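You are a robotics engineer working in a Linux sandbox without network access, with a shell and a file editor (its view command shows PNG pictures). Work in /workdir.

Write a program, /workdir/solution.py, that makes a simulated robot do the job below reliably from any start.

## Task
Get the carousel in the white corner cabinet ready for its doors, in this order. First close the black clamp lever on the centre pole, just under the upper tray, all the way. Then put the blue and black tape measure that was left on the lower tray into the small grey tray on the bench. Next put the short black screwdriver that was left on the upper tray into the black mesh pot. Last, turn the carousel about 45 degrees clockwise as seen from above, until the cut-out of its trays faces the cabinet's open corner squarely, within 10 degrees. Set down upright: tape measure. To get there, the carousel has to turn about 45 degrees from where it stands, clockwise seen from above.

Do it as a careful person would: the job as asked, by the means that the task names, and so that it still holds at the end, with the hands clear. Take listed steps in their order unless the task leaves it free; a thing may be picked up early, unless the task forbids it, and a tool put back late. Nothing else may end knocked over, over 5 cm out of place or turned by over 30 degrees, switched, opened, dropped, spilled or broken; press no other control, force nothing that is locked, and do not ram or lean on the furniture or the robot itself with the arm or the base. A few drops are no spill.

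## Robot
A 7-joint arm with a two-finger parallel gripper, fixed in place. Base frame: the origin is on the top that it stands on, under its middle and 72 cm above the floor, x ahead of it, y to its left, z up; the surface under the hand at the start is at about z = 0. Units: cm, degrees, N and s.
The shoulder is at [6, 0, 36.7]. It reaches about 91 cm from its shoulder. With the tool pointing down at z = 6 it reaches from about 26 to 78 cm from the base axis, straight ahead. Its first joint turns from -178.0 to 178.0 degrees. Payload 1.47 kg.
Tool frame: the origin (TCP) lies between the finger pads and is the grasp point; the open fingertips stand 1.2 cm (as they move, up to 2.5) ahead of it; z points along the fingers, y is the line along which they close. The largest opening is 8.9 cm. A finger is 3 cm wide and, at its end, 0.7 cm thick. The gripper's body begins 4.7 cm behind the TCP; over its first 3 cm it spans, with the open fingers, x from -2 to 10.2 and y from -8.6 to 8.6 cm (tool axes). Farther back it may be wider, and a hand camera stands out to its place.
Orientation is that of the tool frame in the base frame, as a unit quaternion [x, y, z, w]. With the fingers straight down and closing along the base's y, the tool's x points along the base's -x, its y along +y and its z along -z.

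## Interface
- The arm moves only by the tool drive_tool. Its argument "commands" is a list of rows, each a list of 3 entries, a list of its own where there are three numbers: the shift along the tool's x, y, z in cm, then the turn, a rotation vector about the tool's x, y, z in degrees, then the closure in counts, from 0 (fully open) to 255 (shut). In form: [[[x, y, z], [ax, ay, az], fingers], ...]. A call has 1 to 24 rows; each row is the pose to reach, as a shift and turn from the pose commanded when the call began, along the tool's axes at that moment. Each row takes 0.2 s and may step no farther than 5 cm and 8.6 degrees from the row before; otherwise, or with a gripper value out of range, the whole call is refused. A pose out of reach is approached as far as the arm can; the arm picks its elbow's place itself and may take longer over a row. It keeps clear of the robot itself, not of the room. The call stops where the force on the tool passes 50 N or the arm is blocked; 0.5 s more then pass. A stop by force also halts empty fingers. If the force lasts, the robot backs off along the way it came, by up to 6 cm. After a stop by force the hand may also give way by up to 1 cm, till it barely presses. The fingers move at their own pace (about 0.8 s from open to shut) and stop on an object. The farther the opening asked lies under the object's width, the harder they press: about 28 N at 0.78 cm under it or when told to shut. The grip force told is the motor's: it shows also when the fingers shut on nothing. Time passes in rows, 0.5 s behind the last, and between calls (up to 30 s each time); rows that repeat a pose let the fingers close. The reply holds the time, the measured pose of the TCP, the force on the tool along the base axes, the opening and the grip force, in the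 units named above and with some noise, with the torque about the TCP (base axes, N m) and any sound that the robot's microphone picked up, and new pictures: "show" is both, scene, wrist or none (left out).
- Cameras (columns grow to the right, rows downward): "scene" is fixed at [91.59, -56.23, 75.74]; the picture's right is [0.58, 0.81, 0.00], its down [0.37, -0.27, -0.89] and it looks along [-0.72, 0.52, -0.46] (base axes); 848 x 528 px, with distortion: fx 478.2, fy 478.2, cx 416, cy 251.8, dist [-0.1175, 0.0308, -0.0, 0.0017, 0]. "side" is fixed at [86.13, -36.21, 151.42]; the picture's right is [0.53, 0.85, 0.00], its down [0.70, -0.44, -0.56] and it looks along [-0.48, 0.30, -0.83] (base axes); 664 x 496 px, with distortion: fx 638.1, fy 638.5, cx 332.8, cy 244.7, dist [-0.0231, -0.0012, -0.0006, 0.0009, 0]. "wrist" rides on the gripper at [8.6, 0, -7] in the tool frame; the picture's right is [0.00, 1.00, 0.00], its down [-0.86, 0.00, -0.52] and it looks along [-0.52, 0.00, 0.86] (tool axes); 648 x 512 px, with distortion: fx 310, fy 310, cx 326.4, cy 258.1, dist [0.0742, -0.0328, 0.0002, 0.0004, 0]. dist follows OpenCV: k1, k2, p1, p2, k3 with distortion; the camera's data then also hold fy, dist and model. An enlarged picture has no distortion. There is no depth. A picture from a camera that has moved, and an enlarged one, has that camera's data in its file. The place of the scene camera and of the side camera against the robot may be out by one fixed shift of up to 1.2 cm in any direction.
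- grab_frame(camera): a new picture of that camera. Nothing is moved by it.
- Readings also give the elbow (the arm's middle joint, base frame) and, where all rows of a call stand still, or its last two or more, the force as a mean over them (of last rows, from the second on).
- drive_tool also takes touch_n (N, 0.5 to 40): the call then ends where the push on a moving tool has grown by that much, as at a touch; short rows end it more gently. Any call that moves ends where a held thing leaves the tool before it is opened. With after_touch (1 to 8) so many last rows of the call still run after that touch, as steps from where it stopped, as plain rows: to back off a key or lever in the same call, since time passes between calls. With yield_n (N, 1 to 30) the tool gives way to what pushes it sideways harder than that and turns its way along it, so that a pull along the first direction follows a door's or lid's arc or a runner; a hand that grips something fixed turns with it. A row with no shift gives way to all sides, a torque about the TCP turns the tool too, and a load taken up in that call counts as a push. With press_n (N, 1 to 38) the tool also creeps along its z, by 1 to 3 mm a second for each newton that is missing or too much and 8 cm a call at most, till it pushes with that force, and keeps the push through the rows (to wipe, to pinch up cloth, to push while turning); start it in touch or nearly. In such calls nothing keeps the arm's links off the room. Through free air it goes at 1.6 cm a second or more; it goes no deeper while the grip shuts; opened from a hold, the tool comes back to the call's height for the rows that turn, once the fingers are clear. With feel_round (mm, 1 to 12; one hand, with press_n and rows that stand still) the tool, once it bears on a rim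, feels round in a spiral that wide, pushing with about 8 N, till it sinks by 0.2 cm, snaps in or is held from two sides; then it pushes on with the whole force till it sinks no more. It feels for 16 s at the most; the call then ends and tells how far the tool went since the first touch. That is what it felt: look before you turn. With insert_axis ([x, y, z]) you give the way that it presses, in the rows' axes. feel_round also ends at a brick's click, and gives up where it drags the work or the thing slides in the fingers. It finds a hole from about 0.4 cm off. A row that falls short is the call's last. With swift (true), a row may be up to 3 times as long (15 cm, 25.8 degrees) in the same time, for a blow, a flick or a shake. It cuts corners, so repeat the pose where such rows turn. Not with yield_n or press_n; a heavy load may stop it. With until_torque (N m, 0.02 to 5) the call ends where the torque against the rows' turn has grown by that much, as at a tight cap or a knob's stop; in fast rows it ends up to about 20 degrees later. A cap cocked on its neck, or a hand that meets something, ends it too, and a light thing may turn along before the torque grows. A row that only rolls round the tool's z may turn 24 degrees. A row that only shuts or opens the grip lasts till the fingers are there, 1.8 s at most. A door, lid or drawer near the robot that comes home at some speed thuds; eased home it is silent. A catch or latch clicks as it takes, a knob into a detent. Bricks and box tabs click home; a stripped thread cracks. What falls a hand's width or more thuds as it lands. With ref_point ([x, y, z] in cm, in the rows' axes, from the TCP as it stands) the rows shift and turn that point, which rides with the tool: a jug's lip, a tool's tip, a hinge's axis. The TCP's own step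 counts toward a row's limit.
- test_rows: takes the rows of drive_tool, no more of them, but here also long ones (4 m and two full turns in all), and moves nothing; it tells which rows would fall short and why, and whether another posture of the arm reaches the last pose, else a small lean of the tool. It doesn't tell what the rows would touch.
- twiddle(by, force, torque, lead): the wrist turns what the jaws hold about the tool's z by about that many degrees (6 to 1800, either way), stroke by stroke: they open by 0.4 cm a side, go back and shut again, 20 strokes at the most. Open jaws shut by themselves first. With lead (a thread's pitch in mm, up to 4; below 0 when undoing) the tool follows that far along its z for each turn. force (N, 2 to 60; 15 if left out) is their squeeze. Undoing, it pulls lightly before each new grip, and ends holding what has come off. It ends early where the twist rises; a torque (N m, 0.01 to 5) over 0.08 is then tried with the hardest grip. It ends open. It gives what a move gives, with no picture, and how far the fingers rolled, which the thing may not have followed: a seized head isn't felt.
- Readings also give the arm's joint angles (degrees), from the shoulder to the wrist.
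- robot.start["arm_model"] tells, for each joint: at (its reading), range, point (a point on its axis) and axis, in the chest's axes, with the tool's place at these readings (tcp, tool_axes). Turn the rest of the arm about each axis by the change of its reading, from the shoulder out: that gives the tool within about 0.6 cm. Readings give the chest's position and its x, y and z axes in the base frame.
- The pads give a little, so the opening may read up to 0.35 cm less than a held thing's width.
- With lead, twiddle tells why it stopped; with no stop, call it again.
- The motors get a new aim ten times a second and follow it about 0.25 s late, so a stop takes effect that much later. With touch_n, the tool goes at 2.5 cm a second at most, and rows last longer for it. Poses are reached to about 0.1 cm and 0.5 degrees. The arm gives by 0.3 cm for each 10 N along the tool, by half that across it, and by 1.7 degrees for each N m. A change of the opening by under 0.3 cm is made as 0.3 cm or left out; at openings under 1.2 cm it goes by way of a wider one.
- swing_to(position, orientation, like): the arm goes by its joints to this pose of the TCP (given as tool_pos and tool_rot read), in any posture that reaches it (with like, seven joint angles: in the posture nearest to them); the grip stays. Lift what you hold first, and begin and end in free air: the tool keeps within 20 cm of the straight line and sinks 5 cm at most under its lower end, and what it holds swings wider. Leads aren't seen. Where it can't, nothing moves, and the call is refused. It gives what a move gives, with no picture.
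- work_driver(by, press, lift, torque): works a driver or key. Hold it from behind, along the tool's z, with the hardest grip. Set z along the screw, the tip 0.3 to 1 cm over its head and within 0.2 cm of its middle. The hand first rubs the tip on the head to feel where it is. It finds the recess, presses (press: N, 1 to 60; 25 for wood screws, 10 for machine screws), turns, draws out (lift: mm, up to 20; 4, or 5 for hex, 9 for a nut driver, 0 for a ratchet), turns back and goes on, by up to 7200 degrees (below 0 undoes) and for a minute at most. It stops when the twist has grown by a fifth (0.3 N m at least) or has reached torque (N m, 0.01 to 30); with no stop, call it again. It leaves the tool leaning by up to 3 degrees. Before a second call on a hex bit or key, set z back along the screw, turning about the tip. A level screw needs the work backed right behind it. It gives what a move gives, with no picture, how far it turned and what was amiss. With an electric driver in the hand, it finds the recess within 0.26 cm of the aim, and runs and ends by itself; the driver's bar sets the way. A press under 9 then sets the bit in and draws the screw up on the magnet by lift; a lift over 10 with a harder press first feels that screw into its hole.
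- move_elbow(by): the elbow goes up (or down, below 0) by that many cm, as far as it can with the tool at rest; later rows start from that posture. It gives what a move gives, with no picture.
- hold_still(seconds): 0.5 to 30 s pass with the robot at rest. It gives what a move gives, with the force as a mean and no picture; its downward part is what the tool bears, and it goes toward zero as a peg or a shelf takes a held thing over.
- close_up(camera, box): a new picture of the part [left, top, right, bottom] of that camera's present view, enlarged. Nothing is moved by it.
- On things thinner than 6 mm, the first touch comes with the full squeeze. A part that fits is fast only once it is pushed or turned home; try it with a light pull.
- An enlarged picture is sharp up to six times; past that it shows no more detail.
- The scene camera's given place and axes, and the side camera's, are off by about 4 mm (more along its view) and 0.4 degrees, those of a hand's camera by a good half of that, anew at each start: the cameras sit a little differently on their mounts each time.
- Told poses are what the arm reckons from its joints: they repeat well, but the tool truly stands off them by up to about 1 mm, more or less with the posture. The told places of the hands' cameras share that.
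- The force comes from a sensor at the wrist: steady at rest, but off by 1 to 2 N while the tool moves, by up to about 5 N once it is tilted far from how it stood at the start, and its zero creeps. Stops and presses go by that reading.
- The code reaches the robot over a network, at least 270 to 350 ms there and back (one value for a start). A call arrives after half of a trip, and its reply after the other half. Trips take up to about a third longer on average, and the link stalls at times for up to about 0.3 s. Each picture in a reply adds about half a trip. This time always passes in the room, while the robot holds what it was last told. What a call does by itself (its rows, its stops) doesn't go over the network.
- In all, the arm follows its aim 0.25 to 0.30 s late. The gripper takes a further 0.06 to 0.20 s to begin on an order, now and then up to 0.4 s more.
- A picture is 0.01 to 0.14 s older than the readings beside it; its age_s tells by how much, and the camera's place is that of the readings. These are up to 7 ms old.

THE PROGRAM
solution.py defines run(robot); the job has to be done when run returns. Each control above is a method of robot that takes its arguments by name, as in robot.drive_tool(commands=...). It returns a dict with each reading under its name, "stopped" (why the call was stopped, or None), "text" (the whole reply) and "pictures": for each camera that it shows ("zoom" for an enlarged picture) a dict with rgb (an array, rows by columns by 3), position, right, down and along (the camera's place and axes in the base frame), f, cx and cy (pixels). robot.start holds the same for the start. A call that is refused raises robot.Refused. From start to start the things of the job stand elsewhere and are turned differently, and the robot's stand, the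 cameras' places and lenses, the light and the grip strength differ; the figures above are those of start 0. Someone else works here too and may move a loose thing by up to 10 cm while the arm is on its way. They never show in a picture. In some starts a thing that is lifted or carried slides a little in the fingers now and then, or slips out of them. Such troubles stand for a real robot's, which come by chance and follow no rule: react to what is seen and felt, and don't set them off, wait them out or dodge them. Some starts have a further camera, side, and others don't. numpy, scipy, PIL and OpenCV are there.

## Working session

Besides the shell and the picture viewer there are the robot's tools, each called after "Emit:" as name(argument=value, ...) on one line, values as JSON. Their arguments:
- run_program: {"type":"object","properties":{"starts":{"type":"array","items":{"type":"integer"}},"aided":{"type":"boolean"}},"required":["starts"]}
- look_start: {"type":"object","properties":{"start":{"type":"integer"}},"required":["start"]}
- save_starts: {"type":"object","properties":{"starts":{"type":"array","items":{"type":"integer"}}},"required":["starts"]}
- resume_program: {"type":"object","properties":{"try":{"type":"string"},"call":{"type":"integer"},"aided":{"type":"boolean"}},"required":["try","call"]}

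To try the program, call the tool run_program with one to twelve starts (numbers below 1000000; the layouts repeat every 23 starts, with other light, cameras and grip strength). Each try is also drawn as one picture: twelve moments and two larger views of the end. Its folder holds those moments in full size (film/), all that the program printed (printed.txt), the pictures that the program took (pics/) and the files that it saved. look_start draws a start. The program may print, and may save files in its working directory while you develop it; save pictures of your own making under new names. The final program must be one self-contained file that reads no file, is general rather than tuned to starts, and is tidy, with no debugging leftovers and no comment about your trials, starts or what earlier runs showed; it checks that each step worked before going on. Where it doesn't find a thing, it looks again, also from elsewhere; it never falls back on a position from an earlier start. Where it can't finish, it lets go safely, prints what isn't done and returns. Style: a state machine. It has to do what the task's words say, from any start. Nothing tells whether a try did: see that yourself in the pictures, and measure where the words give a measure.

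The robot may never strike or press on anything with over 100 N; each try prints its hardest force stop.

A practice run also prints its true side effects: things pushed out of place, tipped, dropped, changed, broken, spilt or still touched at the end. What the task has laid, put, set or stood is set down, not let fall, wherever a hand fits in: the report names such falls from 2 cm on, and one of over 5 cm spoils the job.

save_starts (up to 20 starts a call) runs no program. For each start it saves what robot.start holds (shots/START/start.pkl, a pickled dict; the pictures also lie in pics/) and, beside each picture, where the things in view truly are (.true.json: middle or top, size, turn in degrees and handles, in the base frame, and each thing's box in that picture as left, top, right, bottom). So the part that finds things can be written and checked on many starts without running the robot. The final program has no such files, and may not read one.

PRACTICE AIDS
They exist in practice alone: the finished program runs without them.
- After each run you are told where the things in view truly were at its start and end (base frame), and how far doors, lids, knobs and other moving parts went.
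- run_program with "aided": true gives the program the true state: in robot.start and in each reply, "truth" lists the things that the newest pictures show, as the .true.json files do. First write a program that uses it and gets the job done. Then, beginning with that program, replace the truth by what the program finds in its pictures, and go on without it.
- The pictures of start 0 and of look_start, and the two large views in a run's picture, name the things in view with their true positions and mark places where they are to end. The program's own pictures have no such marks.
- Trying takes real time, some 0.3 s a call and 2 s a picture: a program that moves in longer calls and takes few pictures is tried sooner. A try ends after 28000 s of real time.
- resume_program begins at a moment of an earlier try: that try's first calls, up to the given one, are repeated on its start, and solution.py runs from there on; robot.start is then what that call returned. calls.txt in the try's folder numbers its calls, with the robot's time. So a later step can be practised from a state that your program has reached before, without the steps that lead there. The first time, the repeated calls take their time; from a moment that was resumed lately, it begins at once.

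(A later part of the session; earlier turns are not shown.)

```bash
cd /workdir; cat src/c_plan.py
```

```text
# ---------------------------------------------------------------- planning

class Room:
    """What the arm has to keep clear of. Things are named so that a step can leave some out."""

    def __init__(self):
        self.cabinet = None
        self.turn = 0.0
        self.lever_opening = LEVER_TRAVEL
        self.things = {}

    @property
    def carousel(self):
        return self.cabinet @ flat_frame(0, 0, self.turn)

    def over_bench(self, points):
        """How far points lie inside the bench's front edge."""
        return BENCH_EDGE - to_local(self.cabinet, points) @ heading(-45)

    def has_surface(self, level, points):
        """Whether there is something to rest on at this level, above or below the points."""
        if level in (LOWER_TRAY, UPPER_TRAY):
            return outside_rail(to_local(self.carousel, points)) < 0
        if level == STAND_TOP:
            return box_distance(points * [1, 1, 0], STAND_LOW, STAND_HIGH) <= 0
        along = to_local(self.cabinet, points * [1, 1, 0]) @ rot(Z, -45)
        if level == DOOR_TOP:
            return box_distance(along, *BENCH_CLUTTER[0]) <= 0
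        return box_distance(along, *BENCH) <= 0

    def level_under(self, point):
        """Height of the surface at or under a point; that of the bench where there is none."""
        return next((level for level in LEVELS if level < point[2] + 0.5 and self.has_surface(level, point)), 0.0)

    def distance(self, points, without=()):
        c = to_local(self.cabinet, points)
        mirrored = np.stack([c[..., 0], np.abs(c[..., 1]), c[..., 2]], -1) @ rot(Z, -45)
        bench = c @ rot(Z, -45)
        parts = [
            c[..., 2],
            box_distance(points, STAND_LOW, STAND_HIGH),
            post_distance(points, *MAST, 3.0, 0, 92),
            post_distance(points, MAST[0] + 4, MAST[1] - 1, 8.0, 76, 92),
            box_distance(mirrored, (PANEL_BACK, PANEL_INNER, 0), (PANEL_FRONT, PANEL_OUTER, PANEL_TOP)),
            box_distance(mirrored, (PANEL_BACK, -3, 82), (PANEL_FRONT, PANEL_OUTER, PANEL_TOP)),
            box_distance(mirrored, (PANEL_BACK, -3, 0), (PANEL_FRONT, PANEL_OUTER, 2.5)),
            post_distance(c, 0, 0, 27, 77.5, PANEL_TOP),
            post_distance(c, 0, 0, 3.2, 70, PANEL_TOP)]
        parts += [box_distance(bench, low, high) for low, high in BENCH_CLUTTER]
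        if "hub" not in without:
            parts += [post_distance(c, 0, 0, POLE_RADIUS + 0.1, 0, PANEL_TOP),
                      post_distance(c, 0, 0, 3.6, 29, 39), post_distance(c, 0, 0, 6.0, 32, 39),
                      post_distance(c, 0, 0, 8.6, 34, 39)]
        t = to_local(self.carousel, points)
        out, z = outside_rail(t), t[..., 2]
        for level in (LOWER_TRAY, UPPER_TRAY):
            parts += [beyond(out - TRAY_LIP, np.maximum(level - TRAY_DEPTH - z, z - level)),
                      beyond(np.abs(out), np.maximum(level - z, z - level - RAIL_HEIGHT)) - 0.35]
        if "lever" not in without:
            spine = lever_points(LEVER_SPINE, self.lever_opening)
            parts += [rod_distance(t, a, b, 1.0) for a, b in zip(spine, spine[1:])]
        parts += [SOLIDS[name](to_local(pose, points)) for name, pose in self.things.items() if name not in without]
        return np.minimum.reduce(parts)


class Arm:
    """Kinematics, from the robot's own arm model. All methods take stacks of postures."""

    def __init__(self, start):
        model = start["arm_model"]
        points, axes = np.array(model["point"], float), unit(model["axis"])
        tcp, tool = np.array(model["tcp"], float), np.array(model["tool_axes"], float).T
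        for i in range(7):
            back = rot(axes[i], -model["at"][i])
            points[i + 1:] = (points[i + 1:] - points[i]) @ back.T + points[i]
            axes[i + 1:] = axes[i + 1:] @ back.T
            tcp, tool = back @ (tcp - points[i]) + points[i], back @ tool
        chest = np.array(start["chest position"], float)
        self.points, self.axes = points + chest, axes
        self.tool = frame(tcp + chest, Rotation.from_matrix(tool).as_matrix())
        self.low, self.high = np.array(model["range"], float).T + [[4], [-4]]

    def links(self, q):
        q = np.atleast_2d(q)
        joints = np.tile(np.eye(4), (7, len(q), 1, 1))
        for i in range(7):
            turn = rot(self.axes[i], q[:, i])
            joints[i, :, :3, :3], joints[i, :, :3, 3] = turn, self.points[i] - turn @ self.points[i]
            if i:
                joints[i] = joints[i - 1] @ joints[i]
        return joints

    def pose(self, q):
        return self.links(q)[6] @ self.tool

    def elbow_rise(self, links):
        """How far the elbow stands above the mean height of shoulder and wrist."""
        shoulder, elbow, wrist = (links[i, :, 2, :3] @ self.points[i] + links[i, :, 2, 3] for i in (0, 3, 6))
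        return elbow - (shoulder + wrist) / 2

    def jacobian(self, links):
        """For each joint, the tool's shift and (weighted) turn per radian."""
        tcp = (links[6] @ self.tool)[:, None, :3, 3]
        axes = np.einsum("knij,kj->nki", links[..., :3, :3], self.axes)
        at = np.einsum("knij,kj->nki", links[..., :3, :3], self.points) + links[..., :3, 3].transpose(1, 0, 2)
        return np.concatenate([np.cross(axes, tcp - at), 25 * axes], 2)

    def self_motion(self, q):
        """The way in which the joints can move while the tool stands still."""
        return np.linalg.svd(self.jacobian(self.links(q)))[0][:, :, 6]

    def reach(self, poses, seeds, rounds=40):
        """Postures near the seeds that reach the poses, and which of them do."""
        q = np.array(np.atleast_2d(seeds), float)
        poses = np.broadcast_to(poses, (len(q), 4, 4))
        left = np.arange(len(q))
        for _ in range(rounds):
            links = self.links(q[left])
            tool, goal, jacobian = links[6] @ self.tool, poses[left], self.jacobian(links)
            spin = Rotation.from_matrix(goal[:, :3, :3] @ tool[:, :3, :3].transpose(0, 2, 1)).as_rotvec()
            error = np.hstack([goal[:, :3, 3] - tool[:, :3, 3], 25 * spin])
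            size = np.linalg.norm(error, axis=1)
            normal = jacobian.transpose(0, 2, 1) @ jacobian + (0.5 + size)[:, None, None] * np.eye(6)
            step = np.degrees(jacobian @ np.linalg.solve(normal, error[..., None]))[..., 0]
            step *= np.minimum(1, 30 / (np.abs(step).max(1, keepdims=True) + 1e-9))
            q[left] = np.clip(q[left] + step, self.low, self.high)
            left = left[size > 0.03]
            if not len(left):
                break
        reached = np.ones(len(q), bool)
        reached[left] = False
        return q, reached


class Planner:
    """Finds postures and joint paths that keep the arm, the hand and its load in free air."""

    ARM_MARGIN, BODY_MARGIN, ELBOW_RISE, SAG = 1.5, 0.5, 3.5, 2.2
    JOINT_WEIGHT = np.array([1.2, 1.2, 1.0, 1.0, 0.6, 0.6, 0.3])

    def __init__(self, arm, room):
        self.arm, self.room = arm, room
        self.random = np.random.default_rng(0)
        self.link = LINK_BALLS[:, 0].astype(int)
        z = LINK_BALLS[:, 3]
        self.folding = np.nonzero((self.link[:, None] <= 1) & (z[None] > 78) & (z[None] - z[:, None] > 33))

    def hand_balls(self, opening, load):
        body = BODY_BALLS + [0, 0, 0, self.BODY_MARGIN]
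        return np.vstack([body, finger_balls(opening)] + ([] if load is None else [load]))

    def hand_gaps(self, poses, opening, load=None, without=()):
        balls, poses = self.hand_balls(opening, load), np.asarray(poses)
        points = balls[:, :3] @ poses[..., :3, :3].swapaxes(-1, -2) + poses[..., None, :3, 3]
        return self.room.distance(points, without) - balls[:, 3]

    def link_points(self, links):
        own = links[self.link]
        return (np.einsum("knij,kj->kni", own[..., :3, :3], LINK_BALLS[:, 1:4]) + own[..., :3, 3]).swapaxes(0, 1)

    def apart(self, a, b):
        """How far the arm's links lie from each other in two postures."""
        return np.linalg.norm(np.subtract(*self.link_points(self.arm.links([a, b]))), axis=1).max()

    def arm_gaps(self, links, opening, load=None):
        """Room left round the links, and between the robot's own parts."""
        points = self.link_points(links)
        radius, moving, inner = LINK_BALLS[:, 4], self.link > 0, self.link <= 3
        gaps = [self.room.distance(points[:, moving]) - radius[moving] - self.ARM_MARGIN]
        i, j = self.folding
        gaps.append(np.linalg.norm(points[:, i] - points[:, j], axis=-1) - radius[i] - radius[j] - 1.0)
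        tool = links[6] @ self.arm.tool
        balls = self.hand_balls(opening, load)
        balls = balls[(balls[:, 3] > 0.7) & (balls[:, 2] > -12)]
        local = (points[:, inner] - tool[:, None, :3, 3]) @ tool[:, :3, :3]
        square = (local ** 2).sum(-1)[..., None] + (balls[:, :3] ** 2).sum(-1) - 2 * local @ balls[:, :3].T
        gaps.append((np.sqrt(np.maximum(square, 0)) - balls[:, 3]).min(-1) - radius[inner] - 1.5)
        return np.hstack(gaps)

    def elbow_gap(self, links):
        """A swing only ends with the elbow up."""
        return 2 * (self.arm.elbow_rise(links) - self.ELBOW_RISE)

    def gaps(self, q, opening, load=None):
        """The gaps of postures on the move, by kind. A load stays over the bench and has room to slide down."""
        links = self.arm.links(q)
        tool, balls = links[6] @ self.arm.tool, self.hand_balls(opening, load)
        lowest = (tool[:, 2, :3] @ balls[:, :3].T + tool[:, 2, 3:] - balls[:, 3]).min(1, keepdims=True)
        gaps = [self.arm_gaps(links, opening, load), self.hand_gaps(tool, opening, load), lowest - CLUTTER_TOP,
                self.elbow_gap(links)[:, None]]
        if load is not None:
            sagged = load[:, :3] @ tool[:, :3, :3].swapaxes(1, 2) + tool[:, None, :3, 3] - self.SAG * Z
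            gaps += [self.room.distance(sagged) - load[:, 3], self.room.over_bench(tool[:, None, :3, 3]) - 2]
        return gaps

    def hand_clearance(self, poses, opening, load=None, without=()):
        return self.hand_gaps(poses, opening, load, without).min(-1)

    def arm_clearance(self, q, opening, load=None):
        return self.arm_gaps(self.arm.links(q), opening, load).min(1)

    def effort(self, a, b):
        return np.linalg.norm((a - b) * self.JOINT_WEIGHT, axis=-1)

    def follow(self, q, courses, opening, load=None):
        """Drive postures along their courses as the arm would: first and last postures, and the least clearance."""
        passed, least = [], np.full(len(q), np.inf)
        for poses in np.swapaxes(courses, 0, 1):
            after, reached = self.arm.reach(poses, q, 10)
            limits = np.minimum(after - self.arm.low, self.arm.high - after).min(1) / 2 - 0.5
            least = np.minimum.reduce([least, self.arm_clearance(after, opening, load), limits])
            least[~reached | (np.abs(after - q).max(1) > 30)] = -99
            passed.append(q := after)
        return passed[0], passed[-1], np.minimum(least, self.elbow_gap(self.arm.links(passed[0])))

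    def ease(self, q, courses, opening, load):
        """Like follow, but where room is short the elbow is first moved to a better place."""
        first, last, room = self.follow(q, courses, opening, load)
        for step in (24, 24, 12, 6, 3):
            tight = np.nonzero((room < 2) & (room > -step / 2))[0]
            tight = tight[np.argsort(-room[tight])[:100]]
            if len(tight):
                move = step * self.arm.self_motion(first[tight])
                for seeds in (first[tight] + move, first[tight] - move):
                    tried = self.follow(seeds, courses[tight], opening, load)
                    better = tried[2] > room[tight]
                    for best, new in zip((first, last, room), tried):
                        best[tight[better]] = new[better]
        return first, last, room

    def ranked(self, courses, merits, near, opening, load=None):
        """Ways to drive the courses (rows of tool poses), best first: course index, first and last posture."""
        courses, merits, ways = np.asarray(courses), np.asarray(merits), []
        order = np.argsort(-merits)
        for batch in np.split(order, range(32, len(order), 32))[:12] if len(order) else []:
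            index = np.repeat(batch, max(24, 500 // len(batch)))
            q, good = self.postures(courses[index, 0], near)
            if good.any():
                first, last, room = self.ease(q[good], courses[index[good]], opening, load)
                worth = merits[index[good]] + 1.5 * np.minimum(room, 2) - self.effort(first, near) / 50
                ways += [way[1:] for way in zip(room, worth, index[good], first, last) if way[0] > 0]
            if len({way[1] for way in ways}) >= 8:
                break
        distinct = []
        for _, i, first, last in sorted(ways, key=lambda way: -way[0]):
            if len(distinct) < 12 and all(i != j or self.effort(first, q) > 40 for j, q, _ in distinct):
                distinct.append((i, first, last))
        return distinct

    def within_reach(self, poses, near, opening):
        """For each pose, whether the arm can stand there in free air."""
        q, good = self.postures(np.repeat(poses, 6, axis=0), near)
        good[good] = (self.arm_clearance(q[good], opening) > 0.5) & (self.elbow_gap(self.arm.links(q[good])) > 0)
        return good.reshape(-1, 6).any(1)

    def postures(self, poses, near):
        """A posture for each pose, from a random start or from one near a given posture, and which of them are sound."""
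        wrist = poses[:, :3, 3] - 24 * poses[:, :3, 2] - self.arm.points[0]
        seeds = self.random.uniform([-80, -30, -110, 30, -170, -80, -170], [70, 100, 120, 160, 170, 150, 170],
                                    (len(poses), 7))
        seeds[:, 0] += bearing(wrist.T)
        seeds[::6] = near + self.random.normal(0, 1, seeds[::6].shape) * self.random.uniform(0, 25, (len(seeds[::6]), 1))
        q, good = self.arm.reach(poses, np.clip(seeds, self.arm.low, self.arm.high))
        return q, good & (np.abs(q[:, 0]) < 150) & (np.abs(q[:, 2]) < 150) & (q[:, 1] > -60) & (q[:, 3] > 22)


class PathSearch:
    """Looks for joint waypoints from a posture to any of some goals: first a free way, then a roomy one."""

    LEAST, COMFORT, SPACING = 0.5, 3.0, 3.5

    def __init__(self, planner, start, goals, opening, load):
        self.effort, self.random, self.arm = planner.effort, planner.random, planner.arm
        self.weight = planner.JOINT_WEIGHT
        self.gaps = lambda q: np.hstack(planner.gaps(q, opening, load))
        self.least_gaps = lambda q: np.array([kind.min(1) for kind in planner.gaps(q, opening, load)])
        self.ends = np.array([start, *goals], float)
        self.spare = self.least_gaps(self.ends)[:, None] - 0.1

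    def slack(self, q, margin):
        """Clearance beyond a margin. For each kind of gap, the margin tapers towards an end where that gap is tight."""
        needed = np.minimum(margin, (self.spare + 0.04 * self.effort(q[:, None], self.ends)).min(2))
        return (self.least_gaps(q) - needed).min(0)

    def line(self, a, b):
        return np.linspace(a, b, int(self.effort(a, b) / 1.2) + 3)[1:]

    def is_free(self, a, b, margin):
        line = self.line(a, b)
        return self.slack(line[::4], margin).min() >= 0 and self.slack(line, margin).min() >= 0

    def find(self, rounds):
        for goal in self.ends[1:5]:
            if self.is_free(self.ends[0], goal, self.COMFORT - 0.5):
                return [self.ends[0], goal]
        way = self.connect(rounds)
        if way is None:
            return None
        way = self.straighten(way, np.full(len(way), self.LEAST))
        band = self.relax(way)
        if band is None:
            return way
        return self.straighten(band, np.minimum(0.8 * self.gaps(band).min(1), self.COMFORT - 0.6))

    def crawl(self, q, target, steps):
        """Go towards a target, sliding along what is in the way. Returns the postures passed."""
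        passed = []
        for _ in range(steps):
            line = self.line(q, target)[:40]
            free = np.append(self.slack(line, self.LEAST) >= 0, False).argmin()
            if free > 2 or free == len(line):
                q = line[free - 1]
            else:
                towards = unit((target - q) * self.weight)
                moves = 3.0 * unit(towards + self.random.normal(0, 0.8, (30, 7))) / self.weight
                tries = np.clip(q + moves, self.arm.low, self.arm.high)
                slack = self.slack(np.vstack([tries, (q + tries) / 2]), self.LEAST).reshape(2, -1).min(0)
                gain = self.effort(q, target) - self.effort(tries, target)
                gain = np.where(slack >= 0, gain + 2 * np.minimum(slack, 0.8), -9)
                if gain.max() < 0.8:
                    break
                q = tries[gain.argmax()]
            passed.append(q)
            if self.effort(q, target) < 1e-6:
                break
        return passed

    def connect(self, rounds):
        """Grow random trees from the start and from the goals until they meet."""
        nodes = [[self.ends[0]], list(self.ends[1:])]
        parents = [[None] * len(roots) for roots in nodes]

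        def grow(side, target, steps):
            i = int(np.argmin(self.effort(np.array(nodes[side]), target)))
            for q in self.crawl(nodes[side][i], target, steps):
                nodes[side].append(q)
                parents[side].append(i)
                i = len(nodes[side]) - 1
            return i

        def branch(side, i):
            while i is not None:
                yield nodes[side][i]
                i = parents[side][i]

        for k in range(rounds):
            side, tips = k % 2, [0, 0]
            middle = self.ends[0] + self.random.uniform() * (self.random.choice(self.ends[1:]) - self.ends[0])
            target = middle + self.random.normal(0, self.random.uniform(0, 20 + k), 7)
            tips[side] = grow(side, np.clip(target, self.arm.low, self.arm.high), 10)
            tips[1 - side] = grow(1 - side, nodes[side][tips[side]], 25)
            if self.effort(nodes[0][tips[0]], nodes[1][tips[1]]) < 1e-6:
                return list(branch(0, tips[0]))[::-1] + list(branch(1, tips[1]))[1:]
        return None

    def straighten(self, way, margins):
        """Leave out the waypoints that are not needed to keep the margins."""
        short, i = [way[0]], 0
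        while i < len(way) - 1:
            for j in range(len(way) - 1, i, -1):
                line = self.line(way[i], way[j])
                needed = np.interp(np.linspace(i, j, len(line) + 1)[1:], np.arange(len(way)), margins)
                if j == i + 1 or all(self.slack(line[::n], needed[::n]).min() >= 0 for n in (6, 1)):
                    break
            short.append(way[j])
            i = j
        return short

    def relax(self, way):
        """Treat the way as an elastic band that obstacles push away; returns its roomiest free state."""
        probes = np.vstack([np.zeros(7), 0.3 * np.diag(1 / self.weight)])
        band, best, least_cost = np.array(way), None, np.inf
        for _ in range(45):
            along = np.append(0, np.cumsum(self.effort(band[1:], band[:-1])))
            even = np.linspace(0, along[-1], int(along[-1] / self.SPACING) + 3)
            band = np.column_stack([np.interp(even, along, joint) for joint in band.T])
            room = self.gaps(band).min(1)
            cost = len(band) + (np.maximum(self.COMFORT - room, 0) ** 2).sum()
            if cost < least_cost and self.slack((band[1:] + band[:-1]) / 2, self.LEAST - 0.2).min() >= 0:
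                best, least_cost = band.copy(), cost
            tension = np.clip(0.2 * room[1:-1, None] - 0.1, 0.02, 0.5)
            band[1:-1] += tension * (band[2:] + band[:-2] - 2 * band[1:-1])
            tight = 1 + np.nonzero(room[1:-1] < self.COMFORT)[0]
            if len(tight):
                gaps = self.gaps((band[tight, None] + probes).reshape(-1, 7)).reshape(len(tight), 8, -1)
                soft = -0.3 * np.log(np.exp(-gaps / 0.3).sum(-1))
                slope = (soft[:, 1:] - soft[:, :1]) / 0.3
                tangent = unit((band[tight + 1] - band[tight - 1]) * self.weight)
                slope -= tangent * (slope * tangent).sum(1, keepdims=True)
                push = np.clip(0.15 * (self.COMFORT - room[tight, None]), 0, 0.3)
                step = slope * push / ((slope ** 2).sum(1, keepdims=True) + 0.05) / self.weight
                band[tight] = np.clip(band[tight] + step, self.arm.low, self.arm.high)
        return best
```

```bash
cd /workdir; cat src/f_work.py src/h_job.py
```

```text
# ---------------------------------------------------------------- grasps and places
# A grasp is the tool's pose in the frame of the thing that it holds.
# It may begin twisted, come in flat from its standoff, and open by its gap beyond the width.

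Grasp = namedtuple("Grasp", "tool width merit twist flat standoff gap", defaults=(0, False, 8, 3.0))
RECEPTACLE = {"tape": "bin", "driver": "pot"}
RELEASE_GAP = {"tape": 1.4, "driver": 0.6}
HOVER = {"tape": 9.0, "driver": 11.5}
LEAST_ROOM = {"tape": 0.2, "driver": 0.45}


def tape_grasps(up):
    """Grasps across the tape measure's width, which also turn it into line, or across its length or height."""
    kinds = ((Y, 3.2, 2.0, (0.6, 1.7), (0, -11, 11, -22, 22, -33, 33)), (X, 7.0, 0.0, (-0.2, 0.7), (0,)),
             (Z, 6.7, 0.0, (-0.2, 0.7), (0,)))
    for closing, width, merit, heights, twists in (kind for kind in kinds if abs(kind[0] @ up) < 0.5):
        for angle, height, sign, twist, flat in itertools.product(span(75, 7.5), heights, (1, -1), twists, (False, True)):
            along = rot(closing, angle) @ -up
            worth = merit - 0.3 * height - 0.1 * abs(twist) - 0.1 * flat + 2 * min(-along[2], 0.65)
            yield Grasp(tool_frame(height * up - 0.9 * along, along, sign * closing), width, worth, twist, flat)


def driver_grasp(lean, side, x=-4.05, merit=0.0):
    """A grasp on the lying screwdriver's handle with the fingers' corners just off the ground.

    With a positive lean the hand is behind the handle and points towards the tip.
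    """
    along = rot(Y, -lean) @ -Z
    sin, cos = np.abs(along[[0, 2]])
    tool = tool_frame([x, 0, 2.5 * cos + 1.5 * sin + 0.45], along, side * Y)
    return Grasp(np.linalg.inv(DRIVER_REST) @ tool, HANDLE_WIDTH, merit)


def butt_grasps():
    """Grasps at the handle's end, so that the screwdriver can go deep into the pot with its tip first."""
    for lean, side in itertools.product(range(0, 50, 8), (1, -1)):
        yield driver_grasp(lean, side, merit=-abs(lean - 28) / 25)


def shifting_grasps():
    """Grasps that only serve to lay the screwdriver better: on the handle, on the shank, or on the handle's two ends."""
    for lean, side, standoff in itertools.product(range(-45, 46, 15), (1, -1), (8, 5)):
        merit = standoff / 3 - abs(lean) / 40
        handle = driver_grasp(lean, side, -2.8 - 0.8 * np.sin(np.radians(lean)), merit)._replace(standoff=standoff)
        yield from (handle, handle._replace(gap=1.3, merit=merit - 1))
        if abs(lean) <= 15:
            shank = driver_grasp(lean, side, 2.6 - 2.5 * np.sin(np.radians(lean)), merit - 2)
            yield from (shank._replace(width=0.6, standoff=standoff, gap=gap) for gap in (2.4, 1.3))
        along = rot(X, lean) @ rot(Y, -6.6) @ -Z
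        ends = tool_frame(0.45 * X - 2.7 * along, along, side * X) @ frame(-2.5 * side * Y)
        yield from (Grasp(ends, 4.95, merit - 3, 0, False, standoff, gap) for gap in (2.0, 1.0))


def distrusted(grasp, failed):
    """The grasp, with less merit for what it has in common with those that failed."""
    common = sum((grasp.width == f.width and grasp.twist == f.twist) + alike(grasp.tool, f.tool) for f in failed)
    return grasp._replace(merit=grasp.merit - 1.5 * common)


def tape_staging(axes, height):
    """The tape measure in a stance; if it lies, its top is towards the hand."""
    axes = rot(Z, 180 - bearing(axes[:, 2])) @ axes
    return frame(height * Z, axes), tool_frame([-0.6, 0, height + 1.4], rot(Y, -48) @ -Z, -Y), float(axes[2, 2] > 0.9)


# How a thing is laid so that a hand that comes along x can take it straight to its receptacle: its pose, the tool's, a merit.
STAGINGS = {"driver": [(DRIVER_REST, DRIVER_REST @ driver_grasp(32, -1).tool, 0.0)],
            "tape": [tape_staging(*stance) for stance in TAPE_STANCES]}


def pick_course(pose, grasp):
    """Tool poses from where the hand takes its last look, through the grasp, to where the thing is lifted."""
    tool = pose @ grasp.tool
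    pads = tool[:3, 3] + 0.9 * tool[:3, 2]
    tool = frame(pads) @ flat_frame(0, 0, grasp.twist) @ shifted(tool, -pads)
    back = -tool[:3, 2] * [1, 1, 0.3 if grasp.flat else 1]
    lift = max(3.2, CLUTTER_TOP + 6.5 - tool[2, 3])
    return ([shifted(tool, share * grasp.standoff * back) for share in (1, 0.6, 0.3, 0)]
            + [shifted(tool, share * lift * Z) for share in (0.5, 1)])


def place_course(goal, height):
    height = max(height, 3.2, CLUTTER_TOP + 6.5 - goal[2, 3])
    return [shifted(goal, share * height * Z) for share in (1, 0.75, 0.5, 0.25, 0)]


def tape_places(bin_pose):
    """Upright poses of the tape measure in the grey tray, each with its merit."""
    for yaw, x, y in itertools.product(range(0, 360, 15), (-1.5, 0, 1.5), (-2.5, 0, 2.5)):
        yield bin_pose @ flat_frame(x, y, yaw, BIN_FLOOR + TAPE_HALF_HEIGHT), -0.1 * np.hypot(x, y)


def driver_places(pot_pose):
    """Poses of the screwdriver in the pot, its tip just over the floor, each with its merit."""
    for yaw, lean, out, up in itertools.product(range(0, 360, 30), range(-20, 21, 10), span(1.2, 0.4), (1.0, 1.5, 2.0, 2.6)):
        axes = rot(Y, 90 + lean)
        butt = [out, 0, POT_FLOOR + up + (DRIVER_TIP + 3.3) * np.cos(np.radians(lean))]
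        yield pot_pose @ flat_frame(0, 0, yaw) @ frame(butt + 3.3 * axes[:, 0], axes), -1.5 * up


def carried(name, grasp):
    """The balls that cover a held thing, in the tool frame."""
    balls = LOAD_BALLS[name]
    return np.column_stack([to_local(grasp, balls[:, :3]), balls[:, 3]])


def lever_course(carousel, side, pitch):
    """Tool poses that sweep the lever shut with the edge of the closed fingers."""
    outward = carousel[:3, :3] @ heading(LEVER_BEARING)
    along = -rot(Z, side) @ outward * np.cos(np.radians(pitch)) - Z * np.sin(np.radians(pitch))
    closing = np.cross(along, rot(Z, side - 90) @ outward)
    contact = [lever_points([12.9, 27.85], opening) for opening in (92, 80, 68, 56, 44, 32, 20, 12, 5)]
    return [tool_frame(p + 1.5 * outward + 0.8 * Z, along, closing) for p in to_base(carousel, contact)]


def turning_course(cabinet, first, last, radius, flip, lean):
    """Tool poses that come down astride the upper tray's rail and take it round."""
    along = rot(Y, lean) @ -Z
    astride = flat_frame(0, 0, -45) @ tool_frame([radius, RAIL_EDGE, UPPER_TRAY + RAIL_HEIGHT + 0.6], along, flip * Y)
    poses = [cabinet @ flat_frame(0, 0, turn) @ astride for turn in np.linspace(first, last, 10)]
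    return [shifted(poses[0], 6 * Z), shifted(poses[0], 3 * Z), *poses, shifted(poses[-1], 3 * Z),
            shifted(poses[-1], 6 * Z)]


class Strategist:
    """Chooses grasps and places that the arm can reach with room to spare."""

    def __init__(self, planner):
        self.planner, self.room = planner, planner.room

    @staticmethod
    def gape(grasp):
        return min(grasp.width + grasp.gap + abs(grasp.twist) / 12, FULL_OPENING)

    def picks(self, name, grasps, near):
        """Ways to pick the thing up, best first: the grasp, the first and the last posture."""
        pose = self.room.things[name]
        courses = np.array([pick_course(pose, g) for g in grasps])
        gapes, room = np.array([self.gape(g) for g in grasps]), np.zeros(len(grasps))
        for gape, width in {(self.gape(g), g.width) for g in grasps}:
            some = (gapes == gape) & np.array([g.width == width for g in grasps])
            room[some] = np.minimum(self.planner.hand_clearance(courses[some, :4], gape).min(1),
                                    self.planner.hand_clearance(courses[some, 3:], width, None, [name]).min(1))
        good = np.nonzero(room > 0.15)[0]
        camera_low = np.minimum(courses[:, 0, 2, 0], 0) * (name == "tape")
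        merits = [grasps[i].merit + 2 * min(room[i], 0.8) + camera_low[i] for i in good]
        return [(grasps[good[i]], first, last)
                for i, first, last in self.planner.ranked(courses[good], merits, near, FULL_OPENING)]

    def places(self, name, goals, grasp, near, staged):
        """Ways to set the held thing down at one of the goals, best first: tool pose and first posture."""
        load, width = carried(name, grasp.tool), grasp.width
        tools = np.array([goal @ grasp.tool for goal, _ in goals])
        ways_in = [self.planner.hand_clearance(frame(up * Z) @ tools, width, load, [name]) for up in (1.0, 4.0)]
        room = np.minimum.reduce([self.planner.hand_clearance(tools, width + RELEASE_GAP[name], None, [name]), *ways_in])
        good = np.nonzero(room > (0.1 if staged else LEAST_ROOM[name]))[0]
        merits = [goals[i][1] + 6 * min(room[i], 1.0 if name == "tape" else 0.7) for i in good]
        courses = [place_course(tools[i], 0 if staged else HOVER[name]) for i in good]
        return [(tools[good[i]], first) for i, first, _ in self.planner.ranked(courses, merits, near, width, load)]

    def stages(self, name, point, near):
        """Places round a point, or by the receptacle, from which the thing can be picked up in the usual way."""
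        room, stages, tools = self.room, [], []
        for middle in (point, room.things[RECEPTACLE[name]][:3, 3]):
            level = room.level_under(middle)
            turns = span(40, 10) if level in (LOWER_TRAY, UPPER_TRAY) else span(180, 30)[1:]
            for spot in grid(span(16, 4), span(16, 4), [0]) + [*middle[:2], level]:
                around = spot + arc(7, 0, 330, 12)
                if room.has_surface(level, around).all() and all(room.level_under(p) == level for p in around):
                    for turn, (rest, usual, merit) in itertools.product(turns, STAGINGS[name]):
                        ground = frame(spot, rot(Z, 190 + turn) @ room.cabinet[:3, :3])
                        far = np.linalg.norm((spot - point)[:2])
                        stages.append((ground @ rest, merit - 0.05 * far - 0.02 * min(abs(turn), 40)))
                        tools.append(ground @ usual)
        if not stages:
            return []
        good = np.nonzero(self.planner.hand_clearance(tools, FULL_OPENING, None, [name]) > 0.3)[0]
        return [stages[i] for i in good[self.planner.within_reach(np.array(tools)[good], near, FULL_OPENING)]]

    def transfer(self, name, near, failed):
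        """A grasp, a posture to begin it from, and the stages to choose from if the thing first has to be laid better."""
        pose = self.room.things[name]
        rough = list(tape_grasps(pose[2, :3]) if name == "tape" else shifting_grasps())
        direct = [g for g in rough if g.tool[2, 2] < -0.25] if name == "tape" else list(butt_grasps())
        for grasps, staged in ((direct, False), (rough, True)):
            goals = self.stages(name, pose[:3, 3], near) if staged else self.goals(name)
            for grasp, first, last in self.picks(name, [distrusted(g, failed) for g in grasps], near) if goals else []:
                ways = self.places(name, goals, grasp, last, staged)
                if ways and self.connected(name, grasp, last, [q for _, q in ways]):
                    return grasp, first, goals if staged else None
        raise Setback(f"no way was found to move the {name}")

    def goals(self, name):
        return list((tape_places if name == "tape" else driver_places)(self.room.things[RECEPTACLE[name]]))

    def connected(self, name, grasp, start, goals):
        pose = self.room.things.pop(name)
        search = PathSearch(self.planner, start, goals, grasp.width, carried(name, grasp.tool))
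        found = search.connect(40) is not None
        self.room.things[name] = pose
        return found


# ---------------------------------------------------------------- the job

class Job:
    """The state machine. Each state is a method that returns the next state, and is tried again after a setback."""

    TRIES = 8
    WORDS = {"lever": "closing the clamp lever", "tape": "putting the tape measure into the grey tray",
             "driver": "putting the screwdriver into the pot", "turn": "turning the carousel square"}

    def __init__(self, robot):
        self.room = Room()
        self.planner = Planner(Arm(robot.start), self.room)
        self.hand = Hand(robot, self.planner)
        self.eyes = Eyes(self.hand)
        self.strategist = Strategist(self.planner)
        self.to_do, self.visits = list(self.WORDS), Counter()
        self.grasp, self.stages, self.doubted, self.failed_grasps = None, None, None, []

    @property
    def step(self):
        return self.to_do[0]

    def run(self):
        state = self.survey
        try:
            while state and self.visits[state.__name__] < self.TRIES:
                self.visits[state.__name__] += 1
                print(f"{self.step}: {state.__name__}")
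                try:
                    state = state()
                except Setback as setback:
                    print("  setback:", setback)
                    state = self.recover if isinstance(setback, Slipped) else state
        finally:
            if self.to_do:
                self.give_up()
            else:
                print("The job is done.")

    def finish_step(self):
        self.to_do.pop(0)
        self.visits.clear()
        self.failed_grasps.clear()
        return {"tape": self.pick, "driver": self.pick, "turn": self.check_turn}[self.step] if self.to_do else None

    def survey(self):
        self.eyes.locate_cabinet()
        return self.find_things

    def find_things(self):
        for name in ("driver", "pot", "bin", "tape"):
            if name not in self.room.things:
                self.eyes.find(name)
        self.eyes.square_up()
        return self.check_lever

    def check_lever(self):
        return self.finish_step() if self.eyes.measure_lever() < 9 else self.close_lever

    def close_lever(self):
        hand = self.hand
        hand.set_opening(0)
        courses = np.array([lever_course(self.room.carousel, side, pitch)
                            for side in (100, 95, 90, 85, 80, 70, 65, 60, 55) for pitch in range(-24, 5, 4)])
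        room = np.minimum(self.planner.hand_clearance(courses[:, 0], 0),
                          self.planner.hand_clearance(courses, 0, None, ["lever", "hub"]).min(1))
        good = np.nonzero(room > 0.5)[0]
        ways = self.planner.ranked(courses[good], np.minimum(room[good], 1.5), hand.q, 0)
        if not ways:
            raise Setback("the lever is out of reach")
        course = courses[good[ways[hand.go([first for _, first, _ in ways[:2]])][0]]]
        inward = unit((self.room.cabinet[:3, 3] - course[-1, :3, 3]) * [1, 1, 0])
        firmness = min(self.visits["close_lever"] - 1, 3)
        hand.drive([*course[1:], shifted(course[-1], 0.5 * firmness * inward)], step=0.5, touch_n=8 + 7 * firmness)
        self.room.lever_opening = 0.0
        hand.drive([shifted(course[-1], -4 * inward)])
        return self.check_lever

    def pick(self):
        name, hand = self.step, self.hand
        planned = self.eyes.find(name)
        grasp, first, self.stages = self.strategist.transfer(name, hand.q, self.failed_grasps)
        hand.set_opening(self.strategist.gape(grasp))
        hand.go([first])
        shift = self.confirmed(name, planned, self.eyes.confirm(name))[:3, 3] - planned[:3, 3]
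        courses = [pick_course(shifted(planned, share * shift), grasp) for share in (1, 0.5, 0)]
        course = next((c for c in courses if hand.has_room([hand.pose, *c[:4]], 0.05, [name])), courses[-1])
        self.failed_grasps.append(grasp)
        stopped = hand.drive(course[:4], touch_n=7)
        if stopped and hand.short_of(course[3]) > 0.8:
            hand.drive(course[:1])
            raise Setback("the hand met something on its way in")
        hand.set_opening(0)
        if abs(hand.opening - grasp.width) > min(0.7, 0.8 * grasp.width):
            hand.set_opening(self.strategist.gape(grasp))
            hand.drive(course[:1])
            raise Setback(f"the fingers did not close on the {name} as expected")
        self.hold(self.failed_grasps.pop())
        del self.room.things[name]
        hand.drive(course[-1:], step=0.8)
        return self.place

    def hold(self, grasp):
        self.grasp, self.hand.load = grasp, carried(self.step, grasp.tool)

    def check_hold(self):
        tool = self.eyes.changed_grasp(self.step, self.grasp.tool)
        if tool is not None:
            self.hold(self.grasp._replace(tool=tool))
            raise Setback(f"the {self.step} has slid between the fingers")

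    def confirmed(self, name, planned, seen):
        """The pose to work with after a last look. One that shows nothing is overruled by a second finding."""
        if seen is None and self.doubted is not None and alike(self.doubted, planned):
            return planned
        self.doubted = planned if seen is None else None
        if seen is None or not alike(seen, planned):
            raise Setback(f"the {name} is not where it was")
        return seen

    def place(self):
        name, hand, receptacle = self.step, self.hand, RECEPTACLE[self.step]
        if self.stages:
            goal = self.carry(self.stages, True)
            self.check_hold()
            self.set_down(goal)
            return self.pick
        planned = self.room.things[receptacle] if self.doubted is None else self.eyes.find(receptacle)
        goal = self.carry(self.strategist.goals(name), False)
        hover = hand.pose
        pose = self.confirmed(receptacle, planned, self.eyes.peek(receptacle))
        self.check_hold()
        hand.drive([hover])
        self.set_down(pose @ np.linalg.inv(planned) @ goal)
        return self.check_placed

    def carry(self, goals, staged):
        """Take the held thing to a place above one of the goals. Returns the tool pose that sets it down."""
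        ways = self.strategist.places(self.step, goals, self.grasp, self.hand.q, staged)
        if not ways:
            if self.visits["place"] > 2:
                self.stages = self.strategist.stages(self.step, self.hand.pose[:3, 3], self.hand.q)
            raise Setback(f"no way was found to set the {self.step} down")
        return ways[self.hand.go([first for _, first in ways])][0]

    def set_down(self, goal):
        """Lower the held thing until it touches, or hangs as deep in the pot as the fingers allow, and let go."""
        name, hand = self.step, self.hand
        above = frame([*goal[:2, 3], hand.pose[2, 3]], goal[:3, :3])
        hangs = name == "driver" and not self.stages
        hand.drive([above])
        if not hand.drive([shifted(goal, 1.5 * Z)], step=0.5, touch_n=3.5):
            hand.drive([shifted(goal, -1.0 * Z * (not hangs))], step=0.15, touch_n=2.5)
        if hand.pose[2, 3] - goal[2, 3] > 2.2 and self.visits["place"] < self.TRIES - 3:
            hand.drive([above])
            raise Setback(f"the {name} met something on its way down")
        held, hand.load = hand.opening, None
        self.room.things[name] = hand.pose @ np.linalg.inv(self.grasp.tool)
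        hand.set_opening(max(held, self.grasp.width) + RELEASE_GAP[name])
        if hangs:
            self.leave_pot(held)
        hand.drive([backed_off(hand.pose, 1.0 * (name == "tape")), above], step=1.0)

    def leave_pot(self, held):
        """Draw the fingers out, narrowing them if the pot's weight comes along."""
        hand = self.hand
        down = hand.pose
        for narrower in (0.2, 0.8, 1.5):
            rest = hand.weigh()
            hand.drive([shifted(down, 1.5 * Z)], step=0.3)
            if hand.weigh() - rest < 0.7:
                return
            hand.drive([down], step=0.3, touch_n=3)
            hand.set_opening(held - narrower)

    def recover(self):
        """After a slip: the thing has come down somewhere near the place under the hand."""
        tcp = self.hand.pose[:3, 3]
        self.room.things[self.step] = frame([*tcp[:2], self.room.level_under(tcp) + 2])
        near = np.linalg.norm((self.room.things[RECEPTACLE[self.step]][:3, 3] - tcp)[:2]) < 12
        return self.check_placed if near else self.pick

    def check_placed(self):
        placed = self.eyes.tape_is_in_bin() if self.step == "tape" else self.eyes.driver_is_in_pot()
        return self.finish_step() if placed else self.pick

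    def check_turn(self):
        return self.finish_step() if abs(self.eyes.measure_turn()) < 4 else self.turn_carousel

    def turn_carousel(self):
        hand, turn = self.hand, self.room.turn
        courses = np.array([turning_course(self.room.cabinet, turn, -0.7 * np.sign(turn), radius, flip, lean)
                            for radius in (29, 26, 32, 23) for flip in (1, -1) for lean in (0, 15, 30)])
        hand.set_opening(4.0)
        room = self.planner.hand_clearance(courses[:, [0, -1]], 4.0).min(1)
        good = np.nonzero(room > 1)[0]
        ways = self.planner.ranked(courses[good], -0.2 * (good // 6 + good % 3), hand.q, 4.0)
        if not ways:
            raise Setback("the carousel's rail is out of reach")
        course = courses[good[ways[hand.go([first for _, first, _ in ways[:5]])][0]]]
        if hand.drive(course[1:3], touch_n=6):
            hand.drive(course[:1])
            return self.check_turn
        hand.set_opening(1.3)
        if not hand.drive(course[3:-4], step=0.6, touch_n=25):
            hand.drive(course[-4:-2], step=0.2, touch_n=15)
        self.room.turn = 0.0
        hand.set_opening(4.0)
        hand.drive([shifted(hand.pose, 7 * Z)])
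        return self.check_turn

    def give_up(self):
        """Set down what is held, if need be straight under the hand, and tell what is left."""
        hand = self.hand
        try:
            if hand.load is not None:
                self.stages = self.strategist.stages(self.step, hand.pose[:3, 3], hand.q)
                self.set_down(self.carry(self.stages, True))
        except Setback:
            if hand.load is not None:
                hand.load, above = None, hand.pose
                hand.drive([shifted(above, -above[2, 3] * Z)], step=0.5, touch_n=4)
                hand.set_opening(hand.opening + 1.5)
                hand.drive([above])
        print("Not done:", "; ".join(self.WORDS[step] for step in self.to_do))


def run(robot):
    Job(robot).run()
```

```bash
cd /workdir; cat src/g_eyes.py
```

```text
# ---------------------------------------------------------------- looking

# A place to look from and a point to look at, in the cabinet frame, and the surface that is seen there.
Outlook = namedtuple("Outlook", "eye target level")
OUTLOOKS = [Outlook(np.array(eye), np.array([*target, level + 2]), level) for eye, target, level in (
    ((42, 0, 72), (18, -4), UPPER_TRAY), ((44, -10, 64), (16, -12), UPPER_TRAY), ((40, 12, 60), (4, -14), UPPER_TRAY),
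    ((50, 4, 33), (22, -6), LOWER_TRAY), ((52, 12, 27), (16, -10), LOWER_TRAY), ((46, -10, 32), (10, -8), LOWER_TRAY),
    ((93, 8, 48), (94, 2), 0.0), ((100, 26, 45), (112, 26), 0.0), ((56, 8, 45), (56, 0), 0.0),
    ((70, 36, 45), (66, 44), 0.0), ((92, -14, 45), (78, -22), 0.0))]


class Eyes:
    """Takes pictures and keeps the room up to date with what they show."""

    SURE = {"tape": 0.55, "driver": 0.66, "pot": 0.42, "bin": 0.68}
    HOME = {"tape": LOWER_TRAY, "driver": UPPER_TRAY, "pot": 0.0, "bin": 0.0}

    def __init__(self, hand):
        self.hand, self.robot, self.room = hand, hand.robot, hand.planner.room
        self.ribs, self.standpoint, self.seen, self.turn_seen = RibFit(), (None, None), [], False

    def view(self, picture, hide_load=True):
        view = View(picture, self.ribs.mount)
        view.hide(self.hand.balls(hide_load))
        return view

    def look(self, hide_load=True):
        return self.view(self.robot.grab_frame(camera="wrist")["pictures"]["wrist"], hide_load)

    def zoom(self, view, point, radius):
        """An enlarged picture of a ball round a point; the view itself if that is out of it."""
        if not view.shows(point):
            return view
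        size = np.array(view.gray.shape[::-1])
        half = np.clip(view.f * radius / view.depth(point) / size[1], 1 / 12, 0.5) * size
        middle = np.clip(view.project(point), half, size - half)
        box = [int(v) for v in (*(middle - half), *(middle + half))]
        return self.view(self.robot.close_up(camera="wrist", box=box)["pictures"]["zoom"])

    def look_from(self, outlook):
        """A picture from an outlook. One of a tray also tells where the pole is and how the carousel stands."""
        if self.standpoint[0] is not outlook or self.standpoint[1] is not self.hand.reply:
            eyes = outlook.eye + np.array([(0, 0, 0), (2, 4, 0), (0, -4, -2), (-2, 4, -1), (5, 0, -3)])
            self.hand.aim_camera(*(to_base(self.room.cabinet, p) for p in (eyes, outlook.target)))
            self.standpoint = outlook, self.hand.reply
        view = self.look()
        self.seen = [*self.seen[-5:], view]
        self.turn_seen = outlook.level > 0 and self.study_tray(view, outlook.level)
        return view

    def look_at(self, target, rises=(85, 65, 45, 30), far=35):
        """A picture of a point, from as steep above it as the way is free, and not from where the camera is now."""
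        eyes = np.array([target + far * rot(Z, around) @ rot(Y, -rise) @ X for rise in rises for around in range(0, 360, 30)])
        free = self.room.distance(np.linspace(eyes, target, 20)[:-4], list(SOLIDS)).min(0) > 1.2
        new = unit(eyes - target) @ unit((self.hand.pose @ self.hand.camera)[:3, 3] - target) < 0.96
        self.hand.aim_camera(eyes[free & new], target)
        return self.look()

    def glance(self, place):
        """A picture from an outlook or of a point; None if the camera cannot get there."""
        try:
            return self.look_from(place) if isinstance(place, Outlook) else self.look_at(place)
        except Slipped:
            raise
        except Setback:
            return None

    def study_tray(self, view, level):
        """Fit the carousel to the ribs of a tray. Returns whether its turn could be measured."""
        room = self.room
        carousel = shifted(room.carousel, rib_shift(view, room.carousel, level) if len(self.ribs.sightings) < 2 else 0)
        pole = self.ribs.add(view, carousel, level)
        if pole is not None:
            room.cabinet = frame(pole, room.cabinet[:3, :3])
        turn = rib_turn(view, room.cabinet, level, room.turn) if self.ribs.sightings else None
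        room.turn = room.turn if turn is None else turn
        return turn is not None

    def locate_cabinet(self):
        """Place the cabinet roughly by its edges in all cameras, and then closely by the upper tray's ribs."""
        wrist = self.look()
        fixed = [View(self.robot.grab_frame(camera=camera)["pictures"][camera])
                 for camera in self.robot.start["pictures"] if camera != "wrist"]
        self.ribs = RibFit()
        self.room.cabinet, self.room.turn = guess_cabinet([wrist, *fixed]), TURN_TO_MAKE
        self.study_tray(wrist, UPPER_TRAY)
        self.measure_turn()
        self.look_from(OUTLOOKS[1])
        self.square_up()

    def square_up(self):
        """Turn the cabinet about its pole until its edges lie on those in the hand's latest pictures."""
        for view in self.seen:
            view.pose = view.told @ self.ribs.mount
        x, y, yaw = *self.room.cabinet[:2, 3], bearing(self.room.cabinet[:3, 0])
        turns = span(2.5, 0.1)
        fit = edge_support([EdgeMap(view, 1) for view in self.seen], np.array([(x, y, yaw + t) for t in turns]), 1.0)
        best = turns[fit.argmax()]
        self.room.cabinet, self.room.turn = flat_frame(x, y, yaw + best), self.room.turn - best

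    def measure_turn(self):
        for outlook in OUTLOOKS[:6]:
            self.look_from(outlook)
            if self.turn_seen:
                return self.room.turn
        raise Setback("the carousel's cut-out was not seen")

    def measure_lever(self):
        for outlook in OUTLOOKS[3:6]:
            view = self.look_from(outlook)
            middle = to_base(self.room.carousel, lever_points(LEVER_SPINE[2], LEVER_TRAVEL / 2))
            opening = lever_opening(self.zoom(view, middle, 9), self.room.carousel)
            if opening is not None:
                self.room.lever_opening = opening
                return opening
        raise Setback("the lever was not seen")

    def sightings(self, name, view, levels, near, within):
        """Search a picture for a thing and check the best places in enlarged ones: poses, and by how much they are sure."""
        for rough in Finder(name, view).search(self.room, levels, near, within)[:2]:
            middle = rough[:3, 3] + 4.5 * Z * (name == "pot")
            finder = Finder(name, self.zoom(view, middle, LOOKS[name].size + 1))
            fits = finder.search(self.room, [self.room.level_under(rough[:3, 3])], rough[:3, 3], 3)
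            pose = max(map(finder.refine, [rough, *fits[:2]]), key=finder.score)
            yield pose, finder.score(pose) - self.SURE[name]

    def spot(self, name, view, levels, near, within):
        """The thing's pose if a picture shows it for sure, else None."""
        for pose, surety in self.sightings(name, view, levels, near, within):
            if surety > 0:
                self.room.things[name] = pose
                return pose
        return None

    def places_to_look(self, name):
        """Where the thing was last, or where the task says it is, and then more places."""
        last, home = self.room.things.get(name), self.HOME[name]
        places = [outlook for outlook in OUTLOOKS if outlook.level == home]
        if last is None:
            return places
        at = to_local(self.room.cabinet, last[:3, 3])
        others = sorted(OUTLOOKS, key=lambda outlook: np.linalg.norm(outlook.target - at))
        if self.room.level_under(last[:3, 3]) == home and np.linalg.norm(places[0].target - at) < 22:
            return [places[0], last[:3, 3], *places[1:], *(outlook for outlook in others if outlook.level < home)]
        return [last[:3, 3], *(outlook for outlook in others if outlook.level <= max(home, at[2]))]

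    def find(self, name):
        """Look for a thing. What is doubtful, or not where it belongs, gets a second look from another side."""
        home, dismissed = self.HOME[name], []
        levels = [level for level in LEVELS if level <= home + 1] if name in self.room.things else [home]
        for view in filter(None, map(self.glance, self.places_to_look(name))):
            doubtful = []
            for pose, surety in self.sightings(name, view, levels, view.eye + 30 * view.pose[:3, 2], 55):
                if surety > 0.05 and self.room.level_under(pose[:3, 3]) == home:
                    self.room.things[name] = pose
                    return pose
                if surety > -0.15 and all(np.linalg.norm(pose[:3, 3] - p) > 4 for p in dismissed + doubtful):
                    doubtful.append(pose[:3, 3])
            for point in doubtful:
                view = self.glance(point)
                if view is not None and self.spot(name, view, levels, point, 10) is not None:
                    return self.room.things[name]
            dismissed += doubtful
        raise Setback(f"the {name} was not found")

    def confirm(self, name):
        """Look at a thing from where the hand is. Returns its pose, or None if it is not seen near its last place."""
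        view, last = self.look(), self.room.things[name]
        finder = Finder(name, view)
        pose = finder.refine(last, (0.5, 0.3, 0.15))
        if alike(pose, last) and finder.score(pose) > self.SURE[name] - 0.05:
            self.room.things[name] = pose
            return pose
        return self.spot(name, view, [self.room.level_under(last[:3, 3])], last[:3, 3], 14)

    def peek(self, name):
        """Confirm a thing that the held one may hide, moving the hand a little to see it."""
        here, last = self.hand.pose, self.room.things[name]
        moves = grid((0, 5, 10), range(0, 360, 45), span(36, 12), span(30, 15))
        poses = np.array([shifted(here @ frame(0 * Z, rot(Y, nod) @ rot(X, tilt)), far * (heading(around) + 0.3 * Z))
                          for far, around, nod, tilt in moves])
        sight = Finder(name, self.look()).shares_in_sight(here @ np.linalg.inv(poses) @ last)
        steep = unit((poses @ self.hand.camera)[:, :3, 3] - last[:3, 3])[:, 2]
        worth = np.minimum(sight, 0.95) + 0.5 * steep - np.abs(moves) @ [0.005, 0, 0.002, 0.002]
        self.hand.drive_to_any(poses[np.argsort(-worth)[:60]])
        return self.confirm(name)

    def changed_grasp(self, name, grasp):
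        """The tool's pose on the held thing if that has clearly slid or turned between the fingers, else None."""
        finder, tool = Finder(name, self.look(hide_load=False)), self.hand.pose
        pose, axes = tool @ np.linalg.inv(grasp), tool[:3, [2, 0, 1]]
        unchanged = finder.scores(finder.moved(pose, grid(span(0.6, 0.3), span(0.6, 0.3), span(6, 3)), axes), 0.2).max()
        pose = finder.search_plane(pose, axes)
        return np.linalg.inv(pose) @ tool if finder.score(pose) > max(0.5, unchanged + 0.2) else None

    def tape_is_in_bin(self):
        """Whether the tape measure stands upright in the grey tray."""
        for rises in ((70,), (55,), (85,)):
            middle = self.room.things["bin"][:3, 3]
            view = self.look_at(middle + 3 * Z, rises, 28)
            bin_pose = self.spot("bin", view, [0.0], middle, 14)
            pose = None if bin_pose is None else self.spot("tape", view, [0.0], bin_pose[:3, 3], 16)
            if pose is not None:
                return pose[2, 2] > 0.9 and (np.abs(to_local(bin_pose, pose[:3, 3])[:2]) < BIN_HALF - 1).all()
        return False

    def driver_is_in_pot(self):
        """Whether the screwdriver shows through the mesh of the standing pot."""
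        for rises in ((50,), (35,)):
            view = self.look_at(self.room.things["pot"][:3, 3] + 4 * Z, rises, 30)
            pot = self.spot("pot", view, [0.0], self.room.things["pot"][:3, 3], 14)
            if pot is not None:
                poses = pot @ leaning_drivers()
                scores = Finder("handle", self.zoom(view, pot[:3, 3] + 5 * Z, 9)).scores(poses, 0.5)
                if scores.max() > 0.3:
                    self.room.things["driver"] = poses[scores.argmax()]
                    return True
        return False
```

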